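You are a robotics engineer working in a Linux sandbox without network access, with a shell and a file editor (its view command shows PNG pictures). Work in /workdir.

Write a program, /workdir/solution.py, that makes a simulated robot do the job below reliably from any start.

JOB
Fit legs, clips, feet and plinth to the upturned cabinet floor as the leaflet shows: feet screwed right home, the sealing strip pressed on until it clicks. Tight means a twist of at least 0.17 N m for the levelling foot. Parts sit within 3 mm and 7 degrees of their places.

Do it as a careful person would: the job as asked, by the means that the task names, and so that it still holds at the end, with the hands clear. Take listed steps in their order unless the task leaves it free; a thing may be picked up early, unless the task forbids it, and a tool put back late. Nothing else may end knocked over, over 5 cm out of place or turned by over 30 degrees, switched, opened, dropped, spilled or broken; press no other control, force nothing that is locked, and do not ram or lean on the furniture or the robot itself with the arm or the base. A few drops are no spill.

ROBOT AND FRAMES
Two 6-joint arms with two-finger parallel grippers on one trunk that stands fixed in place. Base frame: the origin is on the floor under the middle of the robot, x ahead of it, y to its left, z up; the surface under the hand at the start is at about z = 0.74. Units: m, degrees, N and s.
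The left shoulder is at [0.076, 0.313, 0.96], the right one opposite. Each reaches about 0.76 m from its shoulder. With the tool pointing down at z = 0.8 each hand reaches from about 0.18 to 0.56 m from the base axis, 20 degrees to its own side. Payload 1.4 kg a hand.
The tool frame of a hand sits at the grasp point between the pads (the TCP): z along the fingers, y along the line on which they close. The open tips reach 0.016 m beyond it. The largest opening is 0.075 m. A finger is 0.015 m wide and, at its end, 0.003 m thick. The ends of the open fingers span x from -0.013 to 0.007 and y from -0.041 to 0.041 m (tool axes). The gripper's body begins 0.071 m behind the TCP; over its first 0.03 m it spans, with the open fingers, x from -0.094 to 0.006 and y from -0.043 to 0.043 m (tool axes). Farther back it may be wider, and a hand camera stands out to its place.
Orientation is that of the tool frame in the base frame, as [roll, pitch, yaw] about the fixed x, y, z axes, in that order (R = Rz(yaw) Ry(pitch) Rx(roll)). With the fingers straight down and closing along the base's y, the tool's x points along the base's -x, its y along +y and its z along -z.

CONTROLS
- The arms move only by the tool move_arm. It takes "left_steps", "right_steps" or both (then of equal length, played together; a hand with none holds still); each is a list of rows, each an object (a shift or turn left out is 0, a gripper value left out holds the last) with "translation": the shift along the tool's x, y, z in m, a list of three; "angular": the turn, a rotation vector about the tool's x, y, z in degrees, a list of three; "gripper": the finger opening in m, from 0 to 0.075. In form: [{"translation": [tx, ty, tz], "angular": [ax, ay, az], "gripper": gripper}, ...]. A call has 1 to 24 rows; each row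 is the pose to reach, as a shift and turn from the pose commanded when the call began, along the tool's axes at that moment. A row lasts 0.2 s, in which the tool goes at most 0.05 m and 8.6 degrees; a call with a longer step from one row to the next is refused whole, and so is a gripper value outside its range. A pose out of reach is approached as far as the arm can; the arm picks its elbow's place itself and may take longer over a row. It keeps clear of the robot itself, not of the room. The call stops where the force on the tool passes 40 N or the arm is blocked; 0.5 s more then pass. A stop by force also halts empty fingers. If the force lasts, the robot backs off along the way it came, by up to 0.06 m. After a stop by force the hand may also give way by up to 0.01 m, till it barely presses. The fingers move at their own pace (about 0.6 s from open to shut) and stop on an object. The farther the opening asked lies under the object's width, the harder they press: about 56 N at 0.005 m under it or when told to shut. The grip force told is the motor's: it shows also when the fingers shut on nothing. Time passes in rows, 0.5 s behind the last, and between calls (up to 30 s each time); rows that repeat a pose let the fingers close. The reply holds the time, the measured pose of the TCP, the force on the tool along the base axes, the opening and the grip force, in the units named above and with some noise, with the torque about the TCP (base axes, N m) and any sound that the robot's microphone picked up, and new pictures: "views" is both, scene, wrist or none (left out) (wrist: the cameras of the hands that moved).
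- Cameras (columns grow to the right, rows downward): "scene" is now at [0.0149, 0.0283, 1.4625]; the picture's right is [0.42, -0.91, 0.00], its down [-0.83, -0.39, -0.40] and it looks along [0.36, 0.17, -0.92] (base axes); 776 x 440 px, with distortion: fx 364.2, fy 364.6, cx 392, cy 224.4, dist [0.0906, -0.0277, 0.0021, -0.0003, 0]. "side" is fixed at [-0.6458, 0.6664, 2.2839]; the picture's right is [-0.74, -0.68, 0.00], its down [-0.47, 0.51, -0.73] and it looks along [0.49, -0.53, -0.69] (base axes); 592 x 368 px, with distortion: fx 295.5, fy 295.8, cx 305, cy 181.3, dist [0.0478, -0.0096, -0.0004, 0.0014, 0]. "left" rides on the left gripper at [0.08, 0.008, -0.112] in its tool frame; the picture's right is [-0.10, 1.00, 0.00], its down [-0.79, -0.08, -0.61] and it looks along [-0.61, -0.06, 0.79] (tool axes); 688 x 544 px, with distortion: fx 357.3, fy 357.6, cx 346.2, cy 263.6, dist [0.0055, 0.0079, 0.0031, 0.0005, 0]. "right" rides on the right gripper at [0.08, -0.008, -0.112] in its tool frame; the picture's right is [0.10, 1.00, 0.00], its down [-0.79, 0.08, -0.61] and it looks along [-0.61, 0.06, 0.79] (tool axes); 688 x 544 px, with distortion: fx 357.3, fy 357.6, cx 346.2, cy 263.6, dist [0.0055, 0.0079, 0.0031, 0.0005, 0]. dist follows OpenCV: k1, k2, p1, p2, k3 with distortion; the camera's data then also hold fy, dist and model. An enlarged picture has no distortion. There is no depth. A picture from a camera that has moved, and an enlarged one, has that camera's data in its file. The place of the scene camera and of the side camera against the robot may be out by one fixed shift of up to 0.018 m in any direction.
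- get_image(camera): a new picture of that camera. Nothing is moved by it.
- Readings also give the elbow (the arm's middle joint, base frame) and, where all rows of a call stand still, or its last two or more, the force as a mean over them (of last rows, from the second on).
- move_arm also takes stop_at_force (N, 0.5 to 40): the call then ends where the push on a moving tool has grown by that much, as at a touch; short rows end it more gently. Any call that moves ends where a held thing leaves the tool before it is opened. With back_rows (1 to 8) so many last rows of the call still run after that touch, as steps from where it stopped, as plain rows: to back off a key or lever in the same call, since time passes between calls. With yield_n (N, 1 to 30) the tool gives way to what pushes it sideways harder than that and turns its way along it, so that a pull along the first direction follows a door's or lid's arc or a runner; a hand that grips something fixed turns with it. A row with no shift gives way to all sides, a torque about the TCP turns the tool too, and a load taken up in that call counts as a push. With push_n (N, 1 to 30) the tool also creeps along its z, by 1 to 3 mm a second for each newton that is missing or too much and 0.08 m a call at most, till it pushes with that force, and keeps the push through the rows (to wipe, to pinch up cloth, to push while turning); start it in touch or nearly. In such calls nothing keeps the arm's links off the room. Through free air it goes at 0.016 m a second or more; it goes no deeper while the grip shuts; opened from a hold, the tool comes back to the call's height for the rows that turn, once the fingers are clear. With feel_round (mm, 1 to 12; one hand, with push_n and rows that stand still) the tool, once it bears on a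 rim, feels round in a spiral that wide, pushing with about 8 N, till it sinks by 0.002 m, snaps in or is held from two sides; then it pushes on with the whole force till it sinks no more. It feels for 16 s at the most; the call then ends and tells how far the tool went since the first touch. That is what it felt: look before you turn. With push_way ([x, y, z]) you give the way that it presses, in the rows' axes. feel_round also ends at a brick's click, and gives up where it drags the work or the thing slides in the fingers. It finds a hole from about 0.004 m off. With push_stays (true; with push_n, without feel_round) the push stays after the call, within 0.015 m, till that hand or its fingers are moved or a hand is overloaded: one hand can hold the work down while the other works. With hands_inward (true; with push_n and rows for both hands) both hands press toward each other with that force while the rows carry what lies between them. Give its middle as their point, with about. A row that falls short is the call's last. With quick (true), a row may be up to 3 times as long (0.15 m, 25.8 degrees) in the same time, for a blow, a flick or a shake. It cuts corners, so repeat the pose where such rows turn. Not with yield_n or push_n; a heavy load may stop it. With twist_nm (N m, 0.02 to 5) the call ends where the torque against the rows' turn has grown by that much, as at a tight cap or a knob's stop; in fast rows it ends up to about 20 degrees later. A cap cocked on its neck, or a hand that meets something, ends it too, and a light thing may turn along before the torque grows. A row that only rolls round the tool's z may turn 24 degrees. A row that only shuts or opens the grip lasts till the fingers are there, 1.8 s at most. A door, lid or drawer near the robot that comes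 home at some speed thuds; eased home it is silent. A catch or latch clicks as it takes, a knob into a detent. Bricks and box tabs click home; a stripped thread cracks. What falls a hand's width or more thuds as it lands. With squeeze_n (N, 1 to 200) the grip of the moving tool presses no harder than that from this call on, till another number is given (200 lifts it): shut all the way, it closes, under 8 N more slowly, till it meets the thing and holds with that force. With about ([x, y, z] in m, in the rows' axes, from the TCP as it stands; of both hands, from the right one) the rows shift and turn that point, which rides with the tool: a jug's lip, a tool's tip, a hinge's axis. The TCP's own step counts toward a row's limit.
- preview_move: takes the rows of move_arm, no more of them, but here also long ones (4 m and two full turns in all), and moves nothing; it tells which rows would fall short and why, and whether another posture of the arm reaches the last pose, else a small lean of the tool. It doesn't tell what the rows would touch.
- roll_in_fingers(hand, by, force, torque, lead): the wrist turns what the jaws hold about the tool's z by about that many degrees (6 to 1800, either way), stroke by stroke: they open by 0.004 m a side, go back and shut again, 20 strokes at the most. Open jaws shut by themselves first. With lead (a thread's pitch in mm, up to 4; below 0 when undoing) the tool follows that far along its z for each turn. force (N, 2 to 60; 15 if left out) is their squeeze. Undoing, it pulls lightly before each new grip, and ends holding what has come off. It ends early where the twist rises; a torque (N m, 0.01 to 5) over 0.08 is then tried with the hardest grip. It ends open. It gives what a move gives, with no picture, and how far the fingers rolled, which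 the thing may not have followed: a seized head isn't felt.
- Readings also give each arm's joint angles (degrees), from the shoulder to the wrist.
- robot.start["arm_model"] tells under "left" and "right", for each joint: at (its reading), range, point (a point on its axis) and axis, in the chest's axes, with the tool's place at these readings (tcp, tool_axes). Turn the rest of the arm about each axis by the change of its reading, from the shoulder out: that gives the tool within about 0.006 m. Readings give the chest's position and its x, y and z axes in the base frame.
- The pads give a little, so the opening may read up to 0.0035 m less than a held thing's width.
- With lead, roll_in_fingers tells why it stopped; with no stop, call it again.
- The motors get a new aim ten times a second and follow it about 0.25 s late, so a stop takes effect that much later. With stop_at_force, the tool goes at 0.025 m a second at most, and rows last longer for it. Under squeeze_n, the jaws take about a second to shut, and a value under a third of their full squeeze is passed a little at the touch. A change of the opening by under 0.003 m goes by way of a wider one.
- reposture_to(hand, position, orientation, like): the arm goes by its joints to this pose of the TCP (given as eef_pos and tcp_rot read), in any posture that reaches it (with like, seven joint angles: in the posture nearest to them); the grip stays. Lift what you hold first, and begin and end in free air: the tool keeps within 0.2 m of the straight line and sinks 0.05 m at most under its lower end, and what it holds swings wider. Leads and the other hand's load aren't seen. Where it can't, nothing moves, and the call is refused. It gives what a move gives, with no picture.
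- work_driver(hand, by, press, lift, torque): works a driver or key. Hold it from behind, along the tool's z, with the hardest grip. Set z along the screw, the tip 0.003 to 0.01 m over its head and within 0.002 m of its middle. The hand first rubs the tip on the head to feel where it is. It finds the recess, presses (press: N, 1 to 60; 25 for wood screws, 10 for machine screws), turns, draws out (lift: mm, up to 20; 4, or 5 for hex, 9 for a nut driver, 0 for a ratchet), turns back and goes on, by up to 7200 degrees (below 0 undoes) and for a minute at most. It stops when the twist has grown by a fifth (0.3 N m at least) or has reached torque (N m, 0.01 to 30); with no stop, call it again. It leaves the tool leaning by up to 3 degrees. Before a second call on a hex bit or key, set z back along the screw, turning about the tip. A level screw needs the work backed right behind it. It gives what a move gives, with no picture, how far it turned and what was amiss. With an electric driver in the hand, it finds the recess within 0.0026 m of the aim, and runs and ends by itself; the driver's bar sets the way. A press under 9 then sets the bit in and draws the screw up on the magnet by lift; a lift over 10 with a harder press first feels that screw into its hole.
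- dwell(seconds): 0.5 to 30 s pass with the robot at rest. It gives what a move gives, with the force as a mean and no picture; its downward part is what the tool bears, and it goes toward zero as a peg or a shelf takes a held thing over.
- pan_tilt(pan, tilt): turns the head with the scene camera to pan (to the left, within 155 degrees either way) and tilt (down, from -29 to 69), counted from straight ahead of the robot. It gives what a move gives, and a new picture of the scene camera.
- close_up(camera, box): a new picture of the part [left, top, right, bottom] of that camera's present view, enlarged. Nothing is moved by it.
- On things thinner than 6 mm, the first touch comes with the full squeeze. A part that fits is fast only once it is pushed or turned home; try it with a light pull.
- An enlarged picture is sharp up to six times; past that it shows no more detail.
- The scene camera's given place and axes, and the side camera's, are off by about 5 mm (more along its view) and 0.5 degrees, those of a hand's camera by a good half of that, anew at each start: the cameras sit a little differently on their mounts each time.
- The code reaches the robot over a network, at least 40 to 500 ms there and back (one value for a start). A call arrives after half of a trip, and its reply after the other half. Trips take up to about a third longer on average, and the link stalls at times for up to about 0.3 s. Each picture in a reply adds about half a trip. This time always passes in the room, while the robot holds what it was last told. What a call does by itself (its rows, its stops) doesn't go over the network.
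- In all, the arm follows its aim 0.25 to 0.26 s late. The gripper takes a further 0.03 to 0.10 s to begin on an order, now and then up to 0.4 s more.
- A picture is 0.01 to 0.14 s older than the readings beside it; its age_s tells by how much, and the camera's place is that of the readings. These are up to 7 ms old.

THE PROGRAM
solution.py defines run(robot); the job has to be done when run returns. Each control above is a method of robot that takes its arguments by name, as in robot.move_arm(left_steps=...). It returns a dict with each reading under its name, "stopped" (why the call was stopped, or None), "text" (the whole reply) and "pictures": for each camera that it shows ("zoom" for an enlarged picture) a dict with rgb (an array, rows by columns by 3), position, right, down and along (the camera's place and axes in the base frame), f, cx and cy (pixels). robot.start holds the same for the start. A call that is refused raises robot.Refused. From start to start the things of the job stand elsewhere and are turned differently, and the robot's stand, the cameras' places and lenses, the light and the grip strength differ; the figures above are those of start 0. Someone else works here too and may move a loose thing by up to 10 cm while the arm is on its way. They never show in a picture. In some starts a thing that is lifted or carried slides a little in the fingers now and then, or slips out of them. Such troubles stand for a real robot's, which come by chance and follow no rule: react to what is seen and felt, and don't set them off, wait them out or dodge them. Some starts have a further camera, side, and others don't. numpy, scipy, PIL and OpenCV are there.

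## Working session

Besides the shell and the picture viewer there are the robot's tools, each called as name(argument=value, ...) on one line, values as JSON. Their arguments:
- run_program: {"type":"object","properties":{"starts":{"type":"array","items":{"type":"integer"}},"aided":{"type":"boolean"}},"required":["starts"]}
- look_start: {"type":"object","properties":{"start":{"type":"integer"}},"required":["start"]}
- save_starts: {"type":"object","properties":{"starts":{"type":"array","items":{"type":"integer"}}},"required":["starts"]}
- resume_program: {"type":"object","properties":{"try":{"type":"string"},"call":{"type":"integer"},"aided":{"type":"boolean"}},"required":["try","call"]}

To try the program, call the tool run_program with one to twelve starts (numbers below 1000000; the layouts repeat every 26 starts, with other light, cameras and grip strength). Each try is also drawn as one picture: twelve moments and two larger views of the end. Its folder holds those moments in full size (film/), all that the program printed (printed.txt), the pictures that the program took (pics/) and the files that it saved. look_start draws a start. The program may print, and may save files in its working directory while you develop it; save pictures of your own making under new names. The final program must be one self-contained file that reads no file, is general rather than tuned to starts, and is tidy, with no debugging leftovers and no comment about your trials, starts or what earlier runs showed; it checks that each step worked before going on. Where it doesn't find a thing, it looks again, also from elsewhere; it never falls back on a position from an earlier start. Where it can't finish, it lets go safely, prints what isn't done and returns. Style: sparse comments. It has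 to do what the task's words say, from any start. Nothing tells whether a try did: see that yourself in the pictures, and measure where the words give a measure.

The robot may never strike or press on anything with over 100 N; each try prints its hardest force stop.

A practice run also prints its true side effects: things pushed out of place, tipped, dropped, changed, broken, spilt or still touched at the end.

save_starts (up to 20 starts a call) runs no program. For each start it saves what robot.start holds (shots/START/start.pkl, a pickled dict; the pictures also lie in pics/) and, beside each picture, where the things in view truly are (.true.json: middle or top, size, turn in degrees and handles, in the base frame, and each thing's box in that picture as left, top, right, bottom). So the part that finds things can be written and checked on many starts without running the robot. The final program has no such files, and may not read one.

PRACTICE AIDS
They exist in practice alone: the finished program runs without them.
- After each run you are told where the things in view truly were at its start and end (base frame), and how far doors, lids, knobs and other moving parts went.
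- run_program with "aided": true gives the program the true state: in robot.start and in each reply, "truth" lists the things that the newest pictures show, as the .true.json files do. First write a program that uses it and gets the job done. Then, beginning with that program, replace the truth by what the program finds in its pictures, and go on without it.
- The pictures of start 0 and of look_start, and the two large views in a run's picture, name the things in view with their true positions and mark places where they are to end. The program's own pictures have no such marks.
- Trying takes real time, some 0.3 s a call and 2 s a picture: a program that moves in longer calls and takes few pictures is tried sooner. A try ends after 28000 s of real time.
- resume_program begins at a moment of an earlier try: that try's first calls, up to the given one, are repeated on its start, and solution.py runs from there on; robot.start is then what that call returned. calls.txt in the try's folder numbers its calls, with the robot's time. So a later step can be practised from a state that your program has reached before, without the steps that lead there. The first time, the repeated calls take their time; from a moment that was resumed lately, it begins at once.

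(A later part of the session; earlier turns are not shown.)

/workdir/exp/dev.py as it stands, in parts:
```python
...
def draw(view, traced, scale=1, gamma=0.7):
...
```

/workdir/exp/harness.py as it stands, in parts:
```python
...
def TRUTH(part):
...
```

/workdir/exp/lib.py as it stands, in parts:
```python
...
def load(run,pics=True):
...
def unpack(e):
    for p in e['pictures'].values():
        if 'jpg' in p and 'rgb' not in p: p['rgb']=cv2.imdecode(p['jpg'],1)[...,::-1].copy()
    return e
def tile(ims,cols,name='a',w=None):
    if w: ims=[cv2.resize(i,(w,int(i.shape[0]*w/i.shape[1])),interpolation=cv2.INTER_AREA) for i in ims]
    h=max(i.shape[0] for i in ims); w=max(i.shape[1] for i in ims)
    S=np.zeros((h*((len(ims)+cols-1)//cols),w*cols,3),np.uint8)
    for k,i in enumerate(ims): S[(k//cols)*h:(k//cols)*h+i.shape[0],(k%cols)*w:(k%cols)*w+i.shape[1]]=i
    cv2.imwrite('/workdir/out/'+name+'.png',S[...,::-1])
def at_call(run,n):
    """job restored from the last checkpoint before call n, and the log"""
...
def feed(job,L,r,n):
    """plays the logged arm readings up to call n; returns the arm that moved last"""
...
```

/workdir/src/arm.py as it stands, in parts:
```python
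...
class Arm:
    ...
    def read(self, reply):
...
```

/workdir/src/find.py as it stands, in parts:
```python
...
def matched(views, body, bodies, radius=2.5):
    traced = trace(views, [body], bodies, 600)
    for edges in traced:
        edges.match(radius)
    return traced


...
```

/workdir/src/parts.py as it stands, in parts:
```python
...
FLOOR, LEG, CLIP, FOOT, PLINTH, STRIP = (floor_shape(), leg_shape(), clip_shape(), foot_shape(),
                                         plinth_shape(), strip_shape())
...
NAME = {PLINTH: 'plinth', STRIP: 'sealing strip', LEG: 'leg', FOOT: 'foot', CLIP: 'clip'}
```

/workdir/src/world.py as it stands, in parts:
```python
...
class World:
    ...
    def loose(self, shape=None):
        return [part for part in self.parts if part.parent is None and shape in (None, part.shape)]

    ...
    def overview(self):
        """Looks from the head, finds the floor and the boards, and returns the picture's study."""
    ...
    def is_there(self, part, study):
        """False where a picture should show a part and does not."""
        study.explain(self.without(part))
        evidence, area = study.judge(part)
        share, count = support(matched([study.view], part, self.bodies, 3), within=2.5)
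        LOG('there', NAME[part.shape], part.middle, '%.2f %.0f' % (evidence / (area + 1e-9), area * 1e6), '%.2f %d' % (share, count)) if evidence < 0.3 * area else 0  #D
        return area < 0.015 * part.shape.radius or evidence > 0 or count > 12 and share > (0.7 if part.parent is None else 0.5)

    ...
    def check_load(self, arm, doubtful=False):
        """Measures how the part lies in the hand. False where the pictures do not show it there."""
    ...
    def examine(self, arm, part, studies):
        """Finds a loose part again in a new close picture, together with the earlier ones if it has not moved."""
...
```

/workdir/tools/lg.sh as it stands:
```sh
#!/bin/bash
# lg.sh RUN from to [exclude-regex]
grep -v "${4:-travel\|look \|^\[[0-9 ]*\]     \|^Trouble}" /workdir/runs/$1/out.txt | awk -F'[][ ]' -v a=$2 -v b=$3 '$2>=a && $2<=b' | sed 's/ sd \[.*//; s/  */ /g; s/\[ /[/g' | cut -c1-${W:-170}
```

View /workdir/out/a.png

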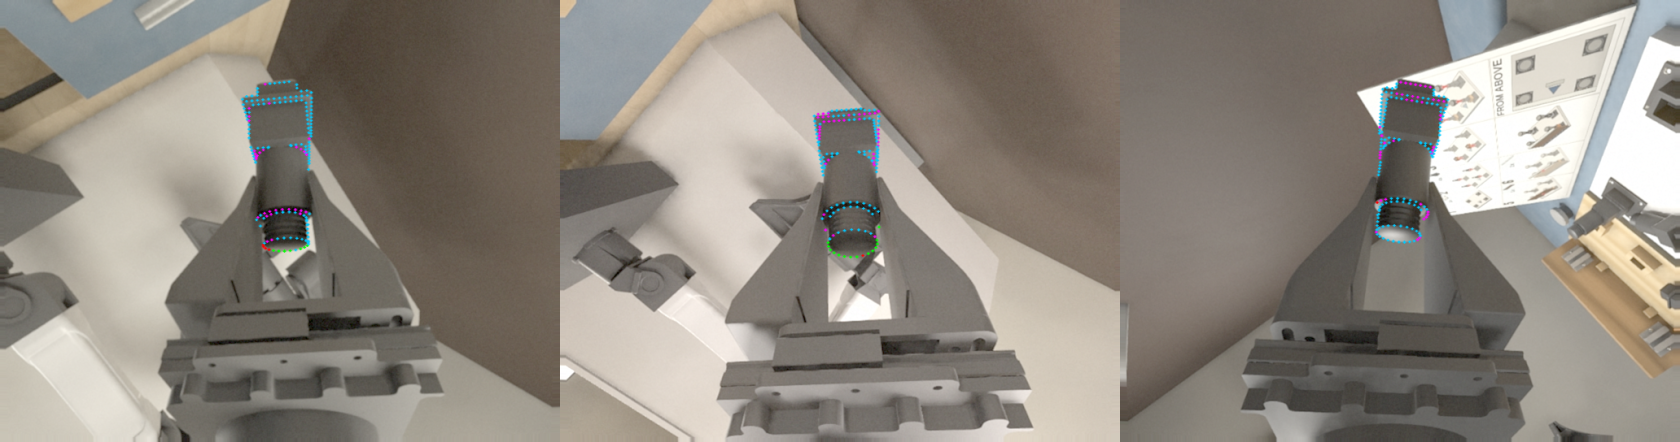

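```bash
cd /workdir; W=140 tools/lg.sh 024_start0 636 720 'entry|stage|travel|look|press' | awk '!/refit/ || n[$1]++<2'; W=140 tools/lg.sh 024_start5 690 712 'entry|stage|travel|look|press'; ls runs/024_start0/cp* | tail -4
```

```text
[636 1351] close up 0.69 147 [0. 0.01 -0.09 0.52 0.84 0.24]
[636 1351] refit plinth 0.93 85 score 42 [-0.16 0.74 -0.01 -0.74 -0.57 -0.44]
[636 1351] refit plinth 0.93 85 score 42 [-0.16 0.75 -0.01 -0.74 -0.57 -0.44]
[639 1355] look left sup 0.98 165 floor 1.00 100 cam [0.02 -0.11 0.17 0.23 -0.58 -0.05] floor [0.01 -0.05 0.14]
[640 1355] close up 0.84 188 [-0.02 -0.01 -0.11 0.78 -0.23 2.41]
[640 1355] refit plinth 0.90 87 score 42 [0.15 0.84 -0.01 -0.9 -0.13 0.58]
[644 1359] entry [-0.47 0. 0.33] F [0.7 0. -3.7]
[645 1361] stage 19 [0. 0. 0.] [0.33 -0.53 17.96] F [0.5 -0.2 -2.5] M [0.04 0.01 0. ] 
[646 1363] stage 8 [0. 0. 0.] [0.32 -0.86 7.3 ] F [0.9 0.4 -2.7] M [0.06 0.01 0.05] 
[647 1364] stage -4 [0. 0. 0.] [0.43 -1.59 -0.8 ] F [-0.8 0.2 20.6] M [0.03 -0.13 0.02] 
[650 1369] look left sup 0.98 174 floor 0.98 109 cam [-0.07 -0.01 -0.14 -0.46 0.13 -0.02] floor [-0.03 0.05 -0.23]
[651 1369] close up 0.86 197 [-0.03 -0.02 -0.1 0.84 -0.15 2.4 ]
[651 1369] refit plinth 0.97 135 score 78 [0.42 -0.25 -0.27 1.18 -0.46 -0.27]
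[651 1369] FITTED plinth truth: d [-1. -1. -0.] tilt 0/0
[651 1369] FETCH sealing strip [0.32 -0.13 0.76] left cost 17.4 truth: d [-1. 1. 3.] tilt 0/2
[651 1369] travel left [0.36 -0.05 0.85] 2 cut 0.0
[652 1377] look left sup 0.96 72 floor 0.00 0 cam [0. -0.01 0. -0.17 -0.23 -0.43] floor [0. 0. 0.]
[652 1377] examine sealing strip q 1.68 ev 0.91 moved [100.39 66.02 3.11] 1 deg truth: d [-65. 0. -0.] tilt 0/1
[652 1377] plan left cost 9.7 grasp [-75. 0. 16.] w 23/35 tilt in part 0 world 1 take 4.1
[652 1377] travel left [0.34 -0.07 0.82] 1 cut 0.0
[653 1381] look left sup 0.83 77 floor 0.59 32 cam [0.2 0.01 0.06 0.17 -0.43 0.48] floor [0.01 -0.09 -0.01]
[653 1381] examine sealing strip q 1.81 ev 0.96 moved [-4.72 0.1 1.24] 1 deg truth: d [-60. 0. -1.] tilt 0/0
[658 1387] at [-0.2 -0.09 0.03 0.57 0.35 0.63] [-0.7 0. 0.9]
[659 1388] shut 22.2 of 22.6 55.6 [0.7 -0.6 3.8]
[660 1390] look left sup 0.82 84 floor 0.63 38 cam [0.01 -0.02 -0.03 -0.38 0.2 -0.13] floor [0.01 -0.05 0.02]
[661 1390] close up 0.95 41 [-0.02 -0.02 -0.17 0.68 -0.33 0.28]
[661 1390] refit sealing strip 0.62 52 score 2 [0.05 -0.57 -0.05 0.04 0.29 0.02]
[661 1390] refit sealing strip 0.62 52 score 2 [0.05 -0.58 -0.05 0.03 0.29 0.04]
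[661 1390] DELIVER sealing strip left [('insert', 4.5)]
[661 1390] travel left [0.23 0.34 0.9 ] 2 cut 0.0
[663 1398] look left sup 0.98 121 floor 0.97 113 cam [-0.12 -0.06 -0.02 -0.09 0.08 0.62] floor [-0.03 -0.14 0.08]
[664 1398] close up 0.85 186 [-0.03 -0.02 -0.08 0.57 -0.26 2.45]
[664 1398] refit sealing strip 0.62 56 score 12 [0.68 -0.16 -0.07 3.45 0.43 0.47]
[664 1398] refit sealing strip 0.51 59 score 4 [0.58 -0.29 -0.09 -0.6 0.35 0.6 ]
[667 1401] look left sup 0.95 109 floor 0.96 104 cam [-0.03 0. 0. -0.01 -0.09 0.03] floor [0. -0. 0.]
[668 1401] close up 0.84 187 [-0.03 -0.02 -0.08 0.6 -0.26 2.47]
[668 1401] refit sealing strip 0.57 61 score 8 [0.63 -0.27 -0.09 -1.08 0.37 0.55]
[668 1401] refit sealing strip 0.57 61 score 8 [0.64 -0.26 -0.09 -1.08 0.38 0.54]
[672 1406] entry [0.19 0.92 -0.57] F [-0.4 0.1 -0.3]
[673 1408] stage -2 [0. 0. 0.] [1. -0.93 1.62] F [-0.5 -1.7 21. ] M [-0.58 -0.1 -0.13] 
[676 1412] look left sup 0.98 129 floor 0.98 112 cam [-0.01 0.04 0.04 -0.03 -0.01 0.12] floor [0. -0.02 -0.01]
[677 1412] close up 0.86 198 [-0.03 -0.02 -0.07 0.61 -0.16 2.5 ]
[677 1412] refit sealing strip 0.75 79 score 28 [1.43 0.13 0.01 0.56 -0.67 3.55]
[677 1412] FITTED sealing strip truth: d [-3. 58. 2.] tilt 0/0
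[677 1412] travel left [0.24 0.27 0.91] 1 cut 0.0
[678 1414] look left sup 0.96 183 floor 0.99 137 cam [0.04 -0.08 -0.13 0.19 -0.58 -0.02] floor [-0.02 0.11 -0.03]
[683 1421] press 0 10 [0.44 0.17 -0.54 0.3 -0.49 -1.48] F [-0.1 -1.2 13. ] 
[684 1422] press 0 18 [0.54 0.16 -0.64 0.56 -0.9 -0.77] F [1.2 -3.2 22.3] 
[685 1424] press 0 26 [0.64 0.36 -0.55 0.98 -1.21 -0.02] F [1.1 -2.1 24. ] 
[686 1425] press 0 32 [0.85 0.64 -0.67 2.13 -1.51 1.06] F [-0.3 -1. 25.3] 
[688 1428] travel left [0.23 0.36 0.91] 3 cut 0.0
[689 1432] look left sup 0.89 182 floor 0.87 110 cam [-0.01 -0.1 0.13 -0.47 -0.14 -0.16] floor [0.02 -0.06 -0.08]
[694 1439] press -90 10 [-0.34 0.15 0. 0.64 0.38 -1.64] F [0.6 2.5 19.4] 
[695 1440] press -90 18 [-0.43 0.35 0.01 0.9 0.45 -1. ] F [0.2 1.4 22.8] 
[696 1442] press -90 26 [-0.53 0.45 0.11 2.13 0.79 -0.68] F [-0.3 3.4 24.1] 
[697 1443] press -90 32 [-0.62 0.65 -0.08 2.61 1.31 0.37] F [1. 2.2 24.7] 
[699 1446] travel left [0.24 0.18 0.91] 2 cut 0.0
[700 1449] look left sup 0.96 216 floor 0.98 130 cam [-0.02 0. 0.09 0.3 0.48 0.13] floor [-0.02 0.09 -0.19]
[705 1455] press 90 10 [0.03 0.83 -0.41 1.68 -0.72 -1.46] F [1.6 2.2 19.1] 
[706 1457] press 90 18 [-0.05 1.23 -0.6 1.91 0.12 -0.79] F [1.6 1.4 24.8] 
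[707 1458] press 90 26 [-0.24 1.53 -0.6 2.58 0.23 0.69] F [2. 0.9 26. ] 
[708 1460] press 90 32 [-0.32 1.84 -0.69 3.84 0.77 1.65] F [1.7 1. 28.1] 
[710 1462] travel left [0.12 0.58 1. ] 1 cut 0.0
[716 1466] overview ['0.86 227', '1.00 72', '1.00 80'] [0.36 0.27 0.74] -88.09574448090048
[716 1466] there plinth [0.24 0.27 0.81] -0.62 11385
[716 1466] there leg [0.28 0.37 0.81] 0.14 235
[716 1466] there leg [0.28 0.16 0.81] 0.00 50
[716 1466] travel right [0.21 -0.04 0.96] 1 cut 0.0
[717 1471] look right sup 0.69 287 floor 0.70 159 cam [-0.04 0.01 -0.05 -0.14 -0.19 0.24] floor [-0.05 0.12 0.02]
[717 1471] travel right [0.26 0.05 0.93] 1 cut 0.0
[718 1474] look right sup 0.71 134 floor 0.87 70 cam [0.05 0.11 -0.13 -0.09 -1.4 -0.29] floor [-0.02 0.07 0.85]
[718 1474] travel right [0.27 -0.34 1. ] 1 cut 0.0
[719 1477] travel left [0.19 0.67 0.99] 1 cut 0.0
[720 1480] look left sup 0.68 195 floor 0.64 92 cam [-0.02 0.08 -0.04 0.16 0.36 0.02] floor [0.09 0.04 -0.56]
[720 1480] travel left [0.16 0.59 0.97] 1 cut 0.0
[693 1440] press 90 10 [-0.35 0.41 -0.25 0.94 0.31 -0.82] F [1.2 1. 15.3] 
[694 1442] press 90 18 [-0.26 0.31 -0.25 1.75 0.81 -0.3 ] F [2.4 0.6 22.5] 
[696 1444] travel left [0.12 0.58 1. ] 2 cut 0.0
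[702 1449] overview ['0.93 215', '0.74 121', '0.87 124'] [0.45 0.2 0.74] -90.87872344956612
[702 1449] there plinth [0.33 0.2 0.81] -0.05 13936
[702 1449] there leg [0.37 0.09 0.81] -0.33 60
[702 1449] there clip [0.36 0.09 0.79] 0.15 134
[702 1449] travel right [0.43 -0.1 0.93] 1 cut 0.0
[704 1458] look right sup 0.99 100 floor 0.97 34 cam [-0.02 -0.13 -0.01 0.34 0.12 0.06] floor [0.07 0.29 1.87]
[704 1458] travel right [0.35 0.05 0.93] 1 cut 0.0
[705 1461] look right sup 0.85 200 floor 0.97 115 cam [-0.02 -0.12 -0.05 0.61 0.17 0.24] floor [-0.11 -0.35 0.45]
[705 1461] travel right [0.27 -0.34 1. ] 1 cut 0.0
[707 1468] travel left [0.36 0.52 0.94] 1 cut 0.0
[708 1472] look left sup 1.00 33 floor 0.00 0 cam [0. -0. 0. -0.02 -0.02 -0.01] floor [0. 0. 0.]
[708 1472] look left sup 1.00 33 floor 0.00 0 cam [0. -0. 0. -0.02 -0.02 -0.01] floor [0. 0. 0.]
[708 1472] look left sup 1.00 33 floor 0.00 0 cam [0. -0. 0. -0.02 -0.02 -0.01] floor [0. 0. 0.]
[708 1472] travel left [0.32 0.44 0.99] 1 cut 0.0
[709 1476] look left sup 0.85 333 floor 0.79 239 cam [0.05 -0.19 -0.14 0.41 0.03 0.59] floor [0.05 -0.19 -0.7 ]
[709 1476] travel left [0.12 0.58 1. ] 1 cut 0.0
[710 1480] travel right [0.2 -0.06 0.99] 1 cut 0.0
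[711 1484] look right sup 0.74 266 floor 0.73 162 cam [0.22 -0.1 -0.05 0.83 0.37 0.18] floor [-0.03 0.06 -0.09]
[711 1484] travel right [0.17 -0.12 0.97] 1 cut 0.0
[712 1487] look right sup 0.75 326 floor 0.66 196 cam [-0.01 0.01 -0.04 -0.54 -0. 0.2 ] floor [0.02 -0.02 0.01]
[712 1487] travel right [0.27 -0.34 1. ] 1 cut 0.0
runs/024_start0/cp0633.pkl
runs/024_start0/cp0651.pkl
runs/024_start0/cp0661.pkl
runs/024_start0/cp0677.pkl
```

```bash
cd /workdir; cat > exp/sl.py <<'EOF'
exec(open('/workdir/exp/lib.py').read())
ims=[]
def SHOT(view,traced,tag): ims.append(draw(view,traced,1,0.7))
job,L,r=at_call('024_start0',652); W=job.world; arm=feed(job,L,r,652); p=W.loose(STRIP)[0]; t=time.time(); W.examine(arm,p,[]); print(time.time()-t)
job,L,r=at_call('024_start0',663); W=job.world; arm=feed(job,L,r,663); r.close_up=lambda **k:unpack(L[664]); t=time.time(); print(W.check_load(arm),TRUTH(arm.load),arm.mishaps,time.time()-t); ims=ims[:3]
for run,c in (('024_start5',702),('024_start0',716),('024_start2',None),('024_start6',None)):
    L=load(run,False); c=c or max(i for i,e in enumerate(L) if e['call']=='close_up' and L[i-1]['call']=='close_up' and L[i-3]['call']=='close_up')
    job,L,r=at_call(run,c); W=job.world; feed(job,L,r,c-5); it=iter(range(c-4,c+1))
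    r.get_image=r.close_up=lambda **k:unpack(L[next(it)])
    st=W.overview(); print(run,[ (NAME[p.shape]) for p in W.parts if not W.is_there(p,st)])
    if len(ims)<6: ims.append(draw(st.view,[e for p in W.parts for e in matched([st.view],p,W.bodies,3)]))
tile(ims,3,w=560)
EOF
python3 exp/sl.py 2>&1 | sed 's/  */ /g' | cut -c1-130 | grep -v look
```

```text
[652 1377] examine sealing strip q 2.00 ev 1.00 moved [35.61 65.27 3.31] 1 deg truth: d [-0. 1. -0.] tilt 0/1
0.7269871234893799
[663 1398] close up 0.85 186 [-0.03 -0.02 -0.08 0.58 -0.26 2.45]
[663 1398] refit sealing strip 0.95 43 score 28 [ 0.18 -0.02 -0.01 0.26 0.03 0.03] sd [0.83 0.26 0.07 0.35 0.19 0.37]
True truth: d [ 0. 0. -0.] tilt 1/1 2 0.6778595447540283
[697 1449] overview ['0.93 215', '0.74 121', '0.87 124'] [0.45 0.2 0.74] -90.88715461416686
[697 1449] there plinth [0.33 0.2 0.81] -0.05 13929 0.98 49
[697 1449] there leg [0.37 0.09 0.81] -0.30 58 1.00 2
[697 1449] there clip [0.36 0.09 0.79] 0.15 134 0.86 22
024_start5 []
[711 1466] overview ['0.86 227', '1.00 72', '1.00 80'] [0.36 0.27 0.74] -88.08997027890345
[711 1466] there plinth [0.24 0.27 0.81] -0.62 11398 0.97 68
[711 1466] there leg [0.28 0.37 0.81] 0.14 235 0.80 10
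[711 1466] there leg [0.28 0.16 0.81] 0.00 50 1.00 4
024_start0 []
[702 1403] overview ['0.86 224', '0.90 90', '0.81 124'] [0.41 0.27 0.74] -90.26459459039049
[702 1403] there plinth [0.29 0.27 0.81] 0.07 12727 0.99 69
[702 1403] there leg [0.33 0.17 0.81] 0.02 75 1.00 2
024_start2 []
[760 1501] overview ['0.87 208', '0.96 111', '0.91 124'] [0.45 0.25 0.74] -88.99393832593397
[760 1501] there plinth [0.33 0.25 0.81] 0.14 14036 0.97 68
[760 1501] there leg [0.37 0.14 0.81] 0.11 78 0.50 4
[760 1501] there leg [0.37 0.35 0.81] 0.16 252 1.00 5
[760 1501] there clip [0.37 0.14 0.79] 0.10 152 0.87 23
024_start6 []
```

View /workdir/out/a.png

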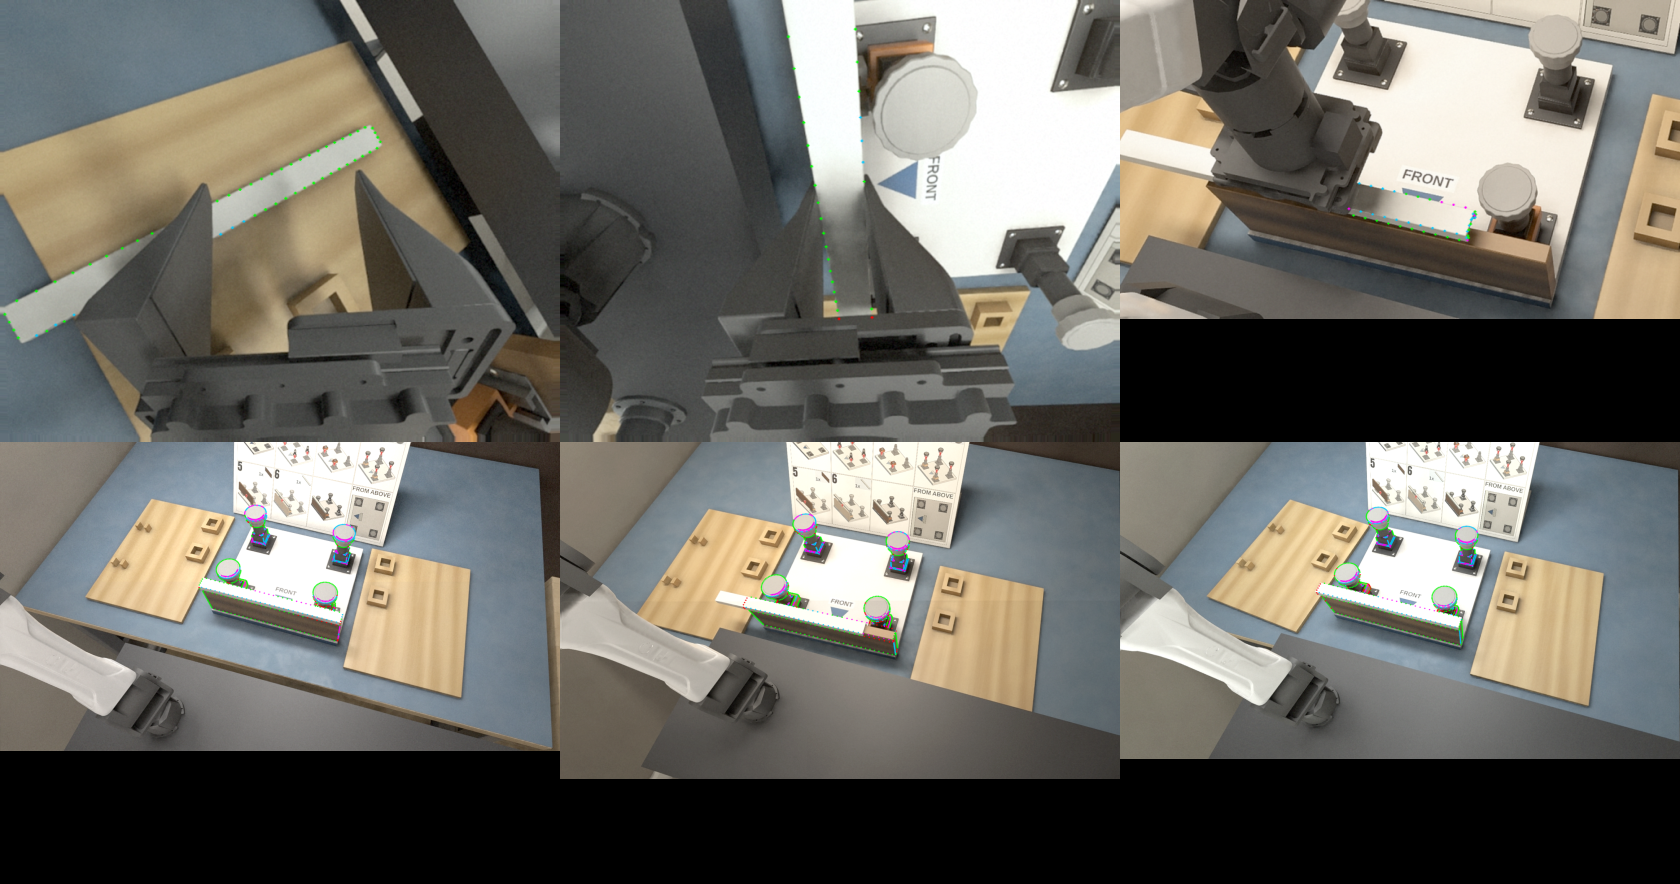

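```bash
cd /workdir; W=150 tools/lg.sh 024_start25 0 160 'entry|stage|look|close up|overview' | awk '!/refit/ || n[$1]++<1' | grep -v "travel" | sed -n 1,90p
```

```text
[9 9] overview ['0.89 198', '0.75 125', '0.86 124'] [0.52 0.26 0.74] -92.10360088618354
[11 21] look right sup 0.89 266 floor 0.89 190 cam [0.92 2.45 1.36 0.96 -16.89 8.52] floor [0.01 0.24 -0.46]
[12 24] look right sup 0.68 40 floor 0.56 16 cam [-0.25 -0.32 0.1 -5.89 0.55 -0.68] floor [0.01 -0.02 -0.62]
[13 27] look right sup 0.87 259 floor 0.88 137 cam [-0.03 0.44 0.36 2.61 3.71 1.95] floor [0.07 1.38 0.77]
[15 35] look left sup 0.89 307 floor 0.99 219 cam [-3.14 1.27 3.33 12.47 3.55 -4.6 ] floor [-0.02 0.68 -0.26]
[16 40] look left sup 0.89 155 floor 0.95 44 cam [-0.1 -0.44 0.17 -0.46 2.68 6.17] floor [-0.01 -0.58 0.13]
[17 42] look left sup 0.91 35 floor 0.00 0 cam [0. -0.04 -0.21 -0.56 -0.68 1.22] floor [0. 0. 0.]
[17 42] look left sup 0.91 35 floor 0.00 0 cam [0. -0.04 -0.21 -0.57 -0.69 1.27] floor [0. 0. 0.]
[17 42] look left sup 0.91 35 floor 0.00 0 cam [0. -0.04 -0.21 -0.57 -0.7 1.31] floor [0. 0. 0.]
[20 72] look right sup 0.71 183 floor 0.76 106 cam [-0.02 -0.01 -0. 2.33 -1.5 0.46] floor [0.03 -0.32 0.08]
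[21 75] look right sup 0.83 231 floor 0.88 178 cam [-0.07 0.01 -0.05 0.5 -1.73 0.47] floor [-0.01 -0.14 -0.35]
[24 86] look left sup 0.92 197 floor 0.91 121 cam [0.04 0.24 -0.19 2.83 3.15 2.7 ] floor [-0.04 0.1 0.14]
[26 94] look left sup 0.88 112 floor 0.84 88 cam [-0.07 -0.01 0.11 1.51 -0.15 -0.19] floor [-0.03 0.3 0.16]
[27 98] REPORT cpu 32 extent [0.27 -0.36 1.09 0.88] missing {}
[27 98] plinth [0.5 0.78 0.76] truth: d [1. -0. -1.] tilt 90/89
[27 98] sealing strip [0.35 -0.1 0.76] truth: d [67. -5. 2.] tilt 0/1
[27 98] leg [0.59 0.04 0.8 ] truth: d [-0. -2. 3.] tilt 0/1
[27 98] leg [0.4 0.02 0.8 ] truth: d [-0. -2. 1.] tilt 0/0
[27 98] leg [0.41 0.43 0.76] truth: d [1. -2. -1.] tilt 100/98
[27 98] foot [0.63 -0.09 0.77] truth: d [-1. -0. -0.] tilt 0/1
[27 98] foot [0.63 0.55 0.77] truth: d [2. -1. -3.] tilt 0/1
[27 98] foot [0.53 -0.21 0.76] truth: d [-0. 1. -1.] tilt 0/0
[27 98] foot [0.37 0.61 0.77] truth: d [0. -1. -2.] tilt 0/5
[27 98] clip [0.34 0.5 0.76] truth: d [1. -1. -1.] tilt 0/1
[27 98] clip [0.27 0.05 0.75] truth: d [0. -1. -0.] tilt 0/2
[27 98] leg [0.21 -0.08 0.77] truth: d [192. 97. 30.] tilt 0/71
[27 98] FETCH leg [0.4 0.02 0.8 ] left cost 4.0 truth: d [-0. -2. 1.] tilt 0/0
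[28 107] look left sup 0.90 100 floor 0.83 60 cam [-0.4 0.16 -0.08 0.05 1.82 2.17] floor [-0.01 -0.09 0.04]
[28 107] examine leg q 1.74 ev 0.78 moved [-0.2 -1.43 -0.37] 1 deg truth: d [0. -0. 1.] tilt 0/1
[28 107] plan left cost 4.0 grasp [0.07 0.25 66.97] w 28/40 tilt in part 15 world 15 take 3.1
[29 113] look left sup 0.98 168 floor 0.97 95 cam [0.05 0.01 -0.01 0.83 -0.53 -0.38] floor [0.01 -0.01 0.12]
[29 113] examine leg q 1.63 ev 0.66 moved [-0.1 -0.07 -0.61] 0 deg truth: d [0. -0. 2.] tilt 0/0
[34 121] at [-0.07 -0.05 -0.24 -0.51 -0.21 0.16] [-0.9 0.9 1.3]
[35 123] shut 26.1 of 27.8 56.6 [-2.5 2.4 1.3]
[36 125] look left sup 0.97 160 floor 0.96 94 cam [0.2 0.07 0.03 0.88 -0.25 0.15] floor [0. 0.11 -0.06]
[36 125] refit leg 0.89 61 score 54 [-0.71 0.42 -0.19 -0.42 -0.8 1.03]
[36 125] DELIVER leg left [('insert', 0.8), ('insert', 1.9), ('insert', inf), ('insert', inf)]
[37 128] look left sup 0.91 296 floor 0.92 224 cam [0. 0.03 -0.13 0.51 -0.25 -0.66] floor [-0.01 -0.01 -0.08]
[37 128] refit leg 0.89 55 score 48 [-0.7 0.37 -0.35 -0.31 -0.53 1.24]
[40 132] look left sup 0.89 265 floor 0.89 218 cam [0.1 -0.15 0.04 -0.51 -0.14 0.72] floor [0.02 -0.08 -0.09]
[44 137] entry [-0.39 0.05 -0.6 ] F [-0.8 -0.7 0.9]
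[45 139] stage 8 [0. 0. 0.] [-0.33 0.69 8.29] F [0.3 -0.5 -0.4] M [0.01 -0.01 0.06] 
[46 140] stage -3 [0. 0. 0.] [0.01 0.66 -1.21] F [-1.5 -1.4 5. ] M [0.08 -0.02 -0.02] 
[49 145] look left sup 0.88 285 floor 0.90 231 cam [-0.07 0.01 -0. 0.45 0.08 -0.28] floor [0.01 0.04 -0.02]
[49 145] refit leg 0.92 37 score 40 [0.18 0.1 -0.22 0.14 -0.11 -1.44]
[49 145] FITTED leg truth: d [0. 0. 0.] tilt 0/0
[49 145] FETCH leg [0.59 0.04 0.8 ] left cost 8.4 truth: d [-0. -2. 3.] tilt 0/1
[50 149] look left sup 0.95 80 floor 0.93 30 cam [0.03 0.03 0.11 0.66 1.19 -0.03] floor [0.01 -0.09 0.02]
[50 149] examine leg q 1.81 ev 0.85 moved [-0.24 -1.71 1.49] 2 deg truth: d [0. 0. 1.] tilt 0/1
[50 149] plan left cost 7.0 grasp [-0. -0.71 66.71] w 28/40 tilt in part 45 world 46 take 4.1
[52 158] look left sup 0.96 67 floor 0.88 26 cam [0.01 0.04 0.03 0.49 0.16 0.67] floor [-0.01 0.04 -0.03]
[52 158] examine leg q 1.80 ev 0.82 moved [-0.5 0.58 0.26] 1 deg truth: d [0. -0. 1.] tilt 0/0
[57 165] at [-0.01 -0.09 0.34 0.41 -0.59 -1.15] [-0.1 0.5 1.4]
[58 167] shut 26.9 of 27.8 56.3 [1.9 0.6 1.7]
[59 169] look left sup 0.93 59 floor 0.89 27 cam [-0.06 -0.04 -0.04 -0.16 1.19 -0.35] floor [-0.01 0.02 0.01]
[59 169] refit leg 0.75 36 score 28 [0.04 -0.32 0.61 0.5 0.53 -0.87]
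[59 169] DELIVER leg left [('insert', 2.4), ('insert', inf), ('insert', inf)]
[60 173] look left sup 0.82 119 floor 1.00 56 cam [0.01 -0.09 -0.13 -0.11 0.47 -0.47] floor [-0.01 0.13 0.05]
[60 173] refit leg 0.78 36 score 20 [-0.04 -0.6 0.4 0.87 0.44 -1.12]
[63 177] look left sup 0.98 162 floor 1.00 97 cam [0.03 0.01 0.15 0.28 -0.78 0.26] floor [0. -0.11 -0.03]
[67 182] entry [-0.6 -0.39 -0.59] F [0.4 0.2 1.2]
[68 183] stage 8 [0. 0. 0.] [0.08 -0.1 6.72] F [0.2 -0.2 0. ] M [0.01 -0.01 0. ] 
[69 185] stage -3 [0. 0. 0.] [1.79 -0.37 -0.99] F [-0.6 1.7 3.4] M [0.24 0.04 -0.01] 
[72 190] look left sup 0.98 177 floor 1.00 109 cam [-0.03 -0.11 -0.17 -0.01 0.52 -0.34] floor [-0.02 0.09 0.09]
[72 190] refit leg 0.70 5 score 27 [0.06 0.01 0.05 0.15 0.13 -0.19]
[72 190] FITTED leg truth: d [1. -1. 0.] tilt 0/0
[72 190] FETCH leg [0.21 -0.08 0.77] left cost 9.3 truth: d [192. 97. 30.] tilt 0/71
[73 193] look left sup 0.46 37 floor 0.00 0 cam [0.06 0. 0.05 0.52 -0.54 -0.17] floor [0. 0. 0.]
[73 193] look left sup 0.46 37 floor 0.00 0 cam [0.06 0. 0.05 0.52 -0.54 -0.17] floor [0. 0. 0.]
[73 193] look left sup 0.49 37 floor 0.00 0 cam [0.07 0.02 0.06 0.6 -0.6 -0.17] floor [0. 0. 0.]
[73 193] examine leg q 0.00 ev 0.46 moved [40.38 4.34 -4.14] 80 deg truth: d [151. 93. 34.] tilt 0/76
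[73 193] TROUBLE the leg is not where it was <- advance:2186 fetch:2201 visit:1918 examine:1904
[81 201] overview ['0.90 224', '0.86 107', '0.95 114'] [0.52 0.26 0.74] -92.07366860645672
[82 207] look right sup 0.81 352 floor 0.81 238 cam [-0.26 -0. -0.05 1.86 1.12 0.27] floor [-0.07 1.21 -0.65]
[83 210] look right sup 0.92 274 floor 0.93 174 cam [0.01 -0.26 0.09 -0.74 0.3 0.33] floor [0.08 -0.32 -0.34]
[85 217] look left sup 0.79 230 floor 0.83 151 cam [-0.07 -0.15 0.02 0.25 -0.61 0.26] floor [0.05 0.54 -0.47]
[86 221] look left sup 1.00 86 floor 0.00 0 cam [-0.01 0. -0.08 -0.03 0.24 0.23] floor [0. 0. 0.]
[88 231] look right sup 0.81 193 floor 0.77 117 cam [0.11 0.05 -0.18 -0.51 0.91 0.57] floor [-0.03 -0.21 -0.04]
[89 236] look right sup 0.98 112 floor 0.98 48 cam [0.02 0.05 -0.1 0.05 0.93 -0.44] floor [0.01 -0.13 0.3 ]
[92 245] look left sup 0.94 274 floor 0.97 221 cam [0.01 -0.18 0.03 0.38 0.2 0.64] floor [-0.03 0.14 -0.08]
[93 249] look left sup 0.85 166 floor 0.93 70 cam [0.1 -0.05 0.02 0.06 -0.2 -0.24] floor [-0.01 -0.04 0.07]
[94 252] REPORT cpu 57 extent [0.27 -0.36 1.09 0.88] missing {}
[94 252] plinth [0.5 0.78 0.76] truth: d [0. 0. -1.] tilt 90/89
[94 252] sealing strip [0.35 -0.1 0.76] truth: d [67. -5. 2.] tilt 0/1
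[94 252] leg [0.41 0.43 0.76] truth: d [0. -1. -1.] tilt 100/98
[94 252] foot [0.63 -0.09 0.77] truth: d [-2. 0. -0.] tilt 0/1
[94 252] foot [0.63 0.55 0.77] truth: d [1. -0. -3.] tilt 0/1
[94 252] foot [0.53 -0.21 0.76] truth: d [-1. 1. -1.] tilt 0/0
[94 252] foot [0.37 0.61 0.77] truth: d [-0. -1. -2.] tilt 0/5
[94 252] clip [0.34 0.5 0.76] truth: d [1. -1. -1.] tilt 0/1
```

```bash
cd /workdir; W=150 tools/lg.sh 024_start25 94 200 'entry|stage|look|close up|overview' | grep -E "leg|TROUBLE|REPORT" | grep -v "refit\|shut" | head -30; python3 - <<'EOF'
exec(open('/workdir/exp/lib.py').read())
L=load('024_start25',False)
for t in L[9]['truth'] if L[9].get('truth') else L[0]['truth']:
    if t['name']=='cabinet leg': print(np.round(t['centre'],3),t['tilt'],t['yaw'])
ims=[unpack(L[c])['pictures'][h]['rgb'] for c,h in ((15,'left'),(16,'left'),(24,'left'),(26,'left'),(73,'left'),(12,'right'))]
tile(ims,3,w=520)
EOF
```

```text
[94 252] REPORT cpu 57 extent [0.27 -0.36 1.09 0.88] missing {}
[94 252] leg [0.41 0.43 0.76] truth: d [0. -1. -1.] tilt 100/98
[94 252] leg [0.66 0.41 0.77] truth: d [5. -0. -8.] tilt 92/98
[94 252] FETCH leg [0.41 0.43 0.76] left cost 15.6 truth: d [0. -1. -1.] tilt 100/98
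[95 264] examine leg q 1.65 ev 0.86 moved [-0.18 -0.17 -1.41] 4 deg truth: d [0. -1. 0.] tilt 100/101
[97 271] examine leg q 1.54 ev 0.90 moved [-0.12 -0.05 0.22] 1 deg truth: d [0. -1. 0.] tilt 100/101
[98 277] examine leg q 1.47 ev 0.70 moved [-0.15 -0.04 0.32] 2 deg truth: d [1. -1. -0.] tilt 100/99
[105 288] DELIVER leg left [('insert', 2.1), ('insert', inf)]
[119 312] FITTED leg truth: d [0. -1. 0.] tilt 0/0
[119 312] FETCH leg [0.66 0.41 0.77] left cost 71.2 truth: d [5. -0. -8.] tilt 92/98
[121 328] examine leg q 1.46 ev 0.77 moved [-1. 11.68 14.09] 123 deg truth: d [6. -12. -22.] tilt 92/23
[123 336] examine leg q 0.00 ev 0.52 moved [4.34 -14.27 -26.56] 69 deg truth: d [2. 2. 5.] tilt 92/90
[124 340] examine leg q 0.68 ev 0.17 moved [-1.78 -2.04 0.16] 1 deg truth: d [4. 2. -1.] tilt 92/95
[124 340] TROUBLE the leg is not where it was <- advance:2186 fetch:2201 visit:1918 examine:1904
[132 347] REPORT cpu 84 extent [0.27 -0.36 1.09 0.88] missing {}
[132 347] leg [0.66 0.41 0.77] truth: d [5. 2. -6.] tilt 92/91
[132 347] FETCH leg [0.66 0.41 0.77] left cost 30.1 truth: d [5. 2. -6.] tilt 92/91
[133 362] examine leg q 0.81 ev 0.35 moved [-1.98 0.52 -2.11] 4 deg truth: d [5. 1. -4.] tilt 92/90
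[133 362] TROUBLE the leg is not where it was <- advance:2186 fetch:2201 visit:1918 examine:1904
[150 404] REPORT cpu 101 extent [0.27 -0.36 1.09 0.88] missing {}
[150 404] leg [0.67 0.41 0.76] truth: d [-0. -1. 1.] tilt 92/94
[150 404] FETCH leg [0.67 0.41 0.76] left cost 29.3 truth: d [-0. -1. 1.] tilt 92/94
[151 420] examine leg q 0.99 ev 0.42 moved [-0.51 -0.3 -0.81] 2 deg truth: d [1. -1. 2.] tilt 92/94
[152 425] examine leg q 1.27 ev 0.82 moved [-0.86 -0.05 0.8 ] 1 deg truth: d [1. -1. 1.] tilt 92/93
[153 430] examine leg q 1.10 ev 0.30 moved [-0.09 -0.16 0.24] 0 deg truth: d [2. -1. 1.] tilt 92/93
[154 442] examine leg q 1.39 ev 0.90 moved [1.42 0.16 -0.3 ] 3 deg truth: d [0. -1. 1.] tilt 92/93
[161 454] DELIVER leg left [('insert', inf), ('set_down', 66.2), ('hand_over', 19.8)]
[173 482] DELIVER leg right [('insert', 7.9)]
[187 506] FITTED leg truth: d [-0. -0. -0.] tilt 0/0
[0.66 0.41 0.77] 92 -163.0
[0.58 0.04 0.8 ] 0 -91.0
[0.4  0.43 0.76] 100 -77.0
[0.39 0.01 0.8 ] 0 -104.0
```

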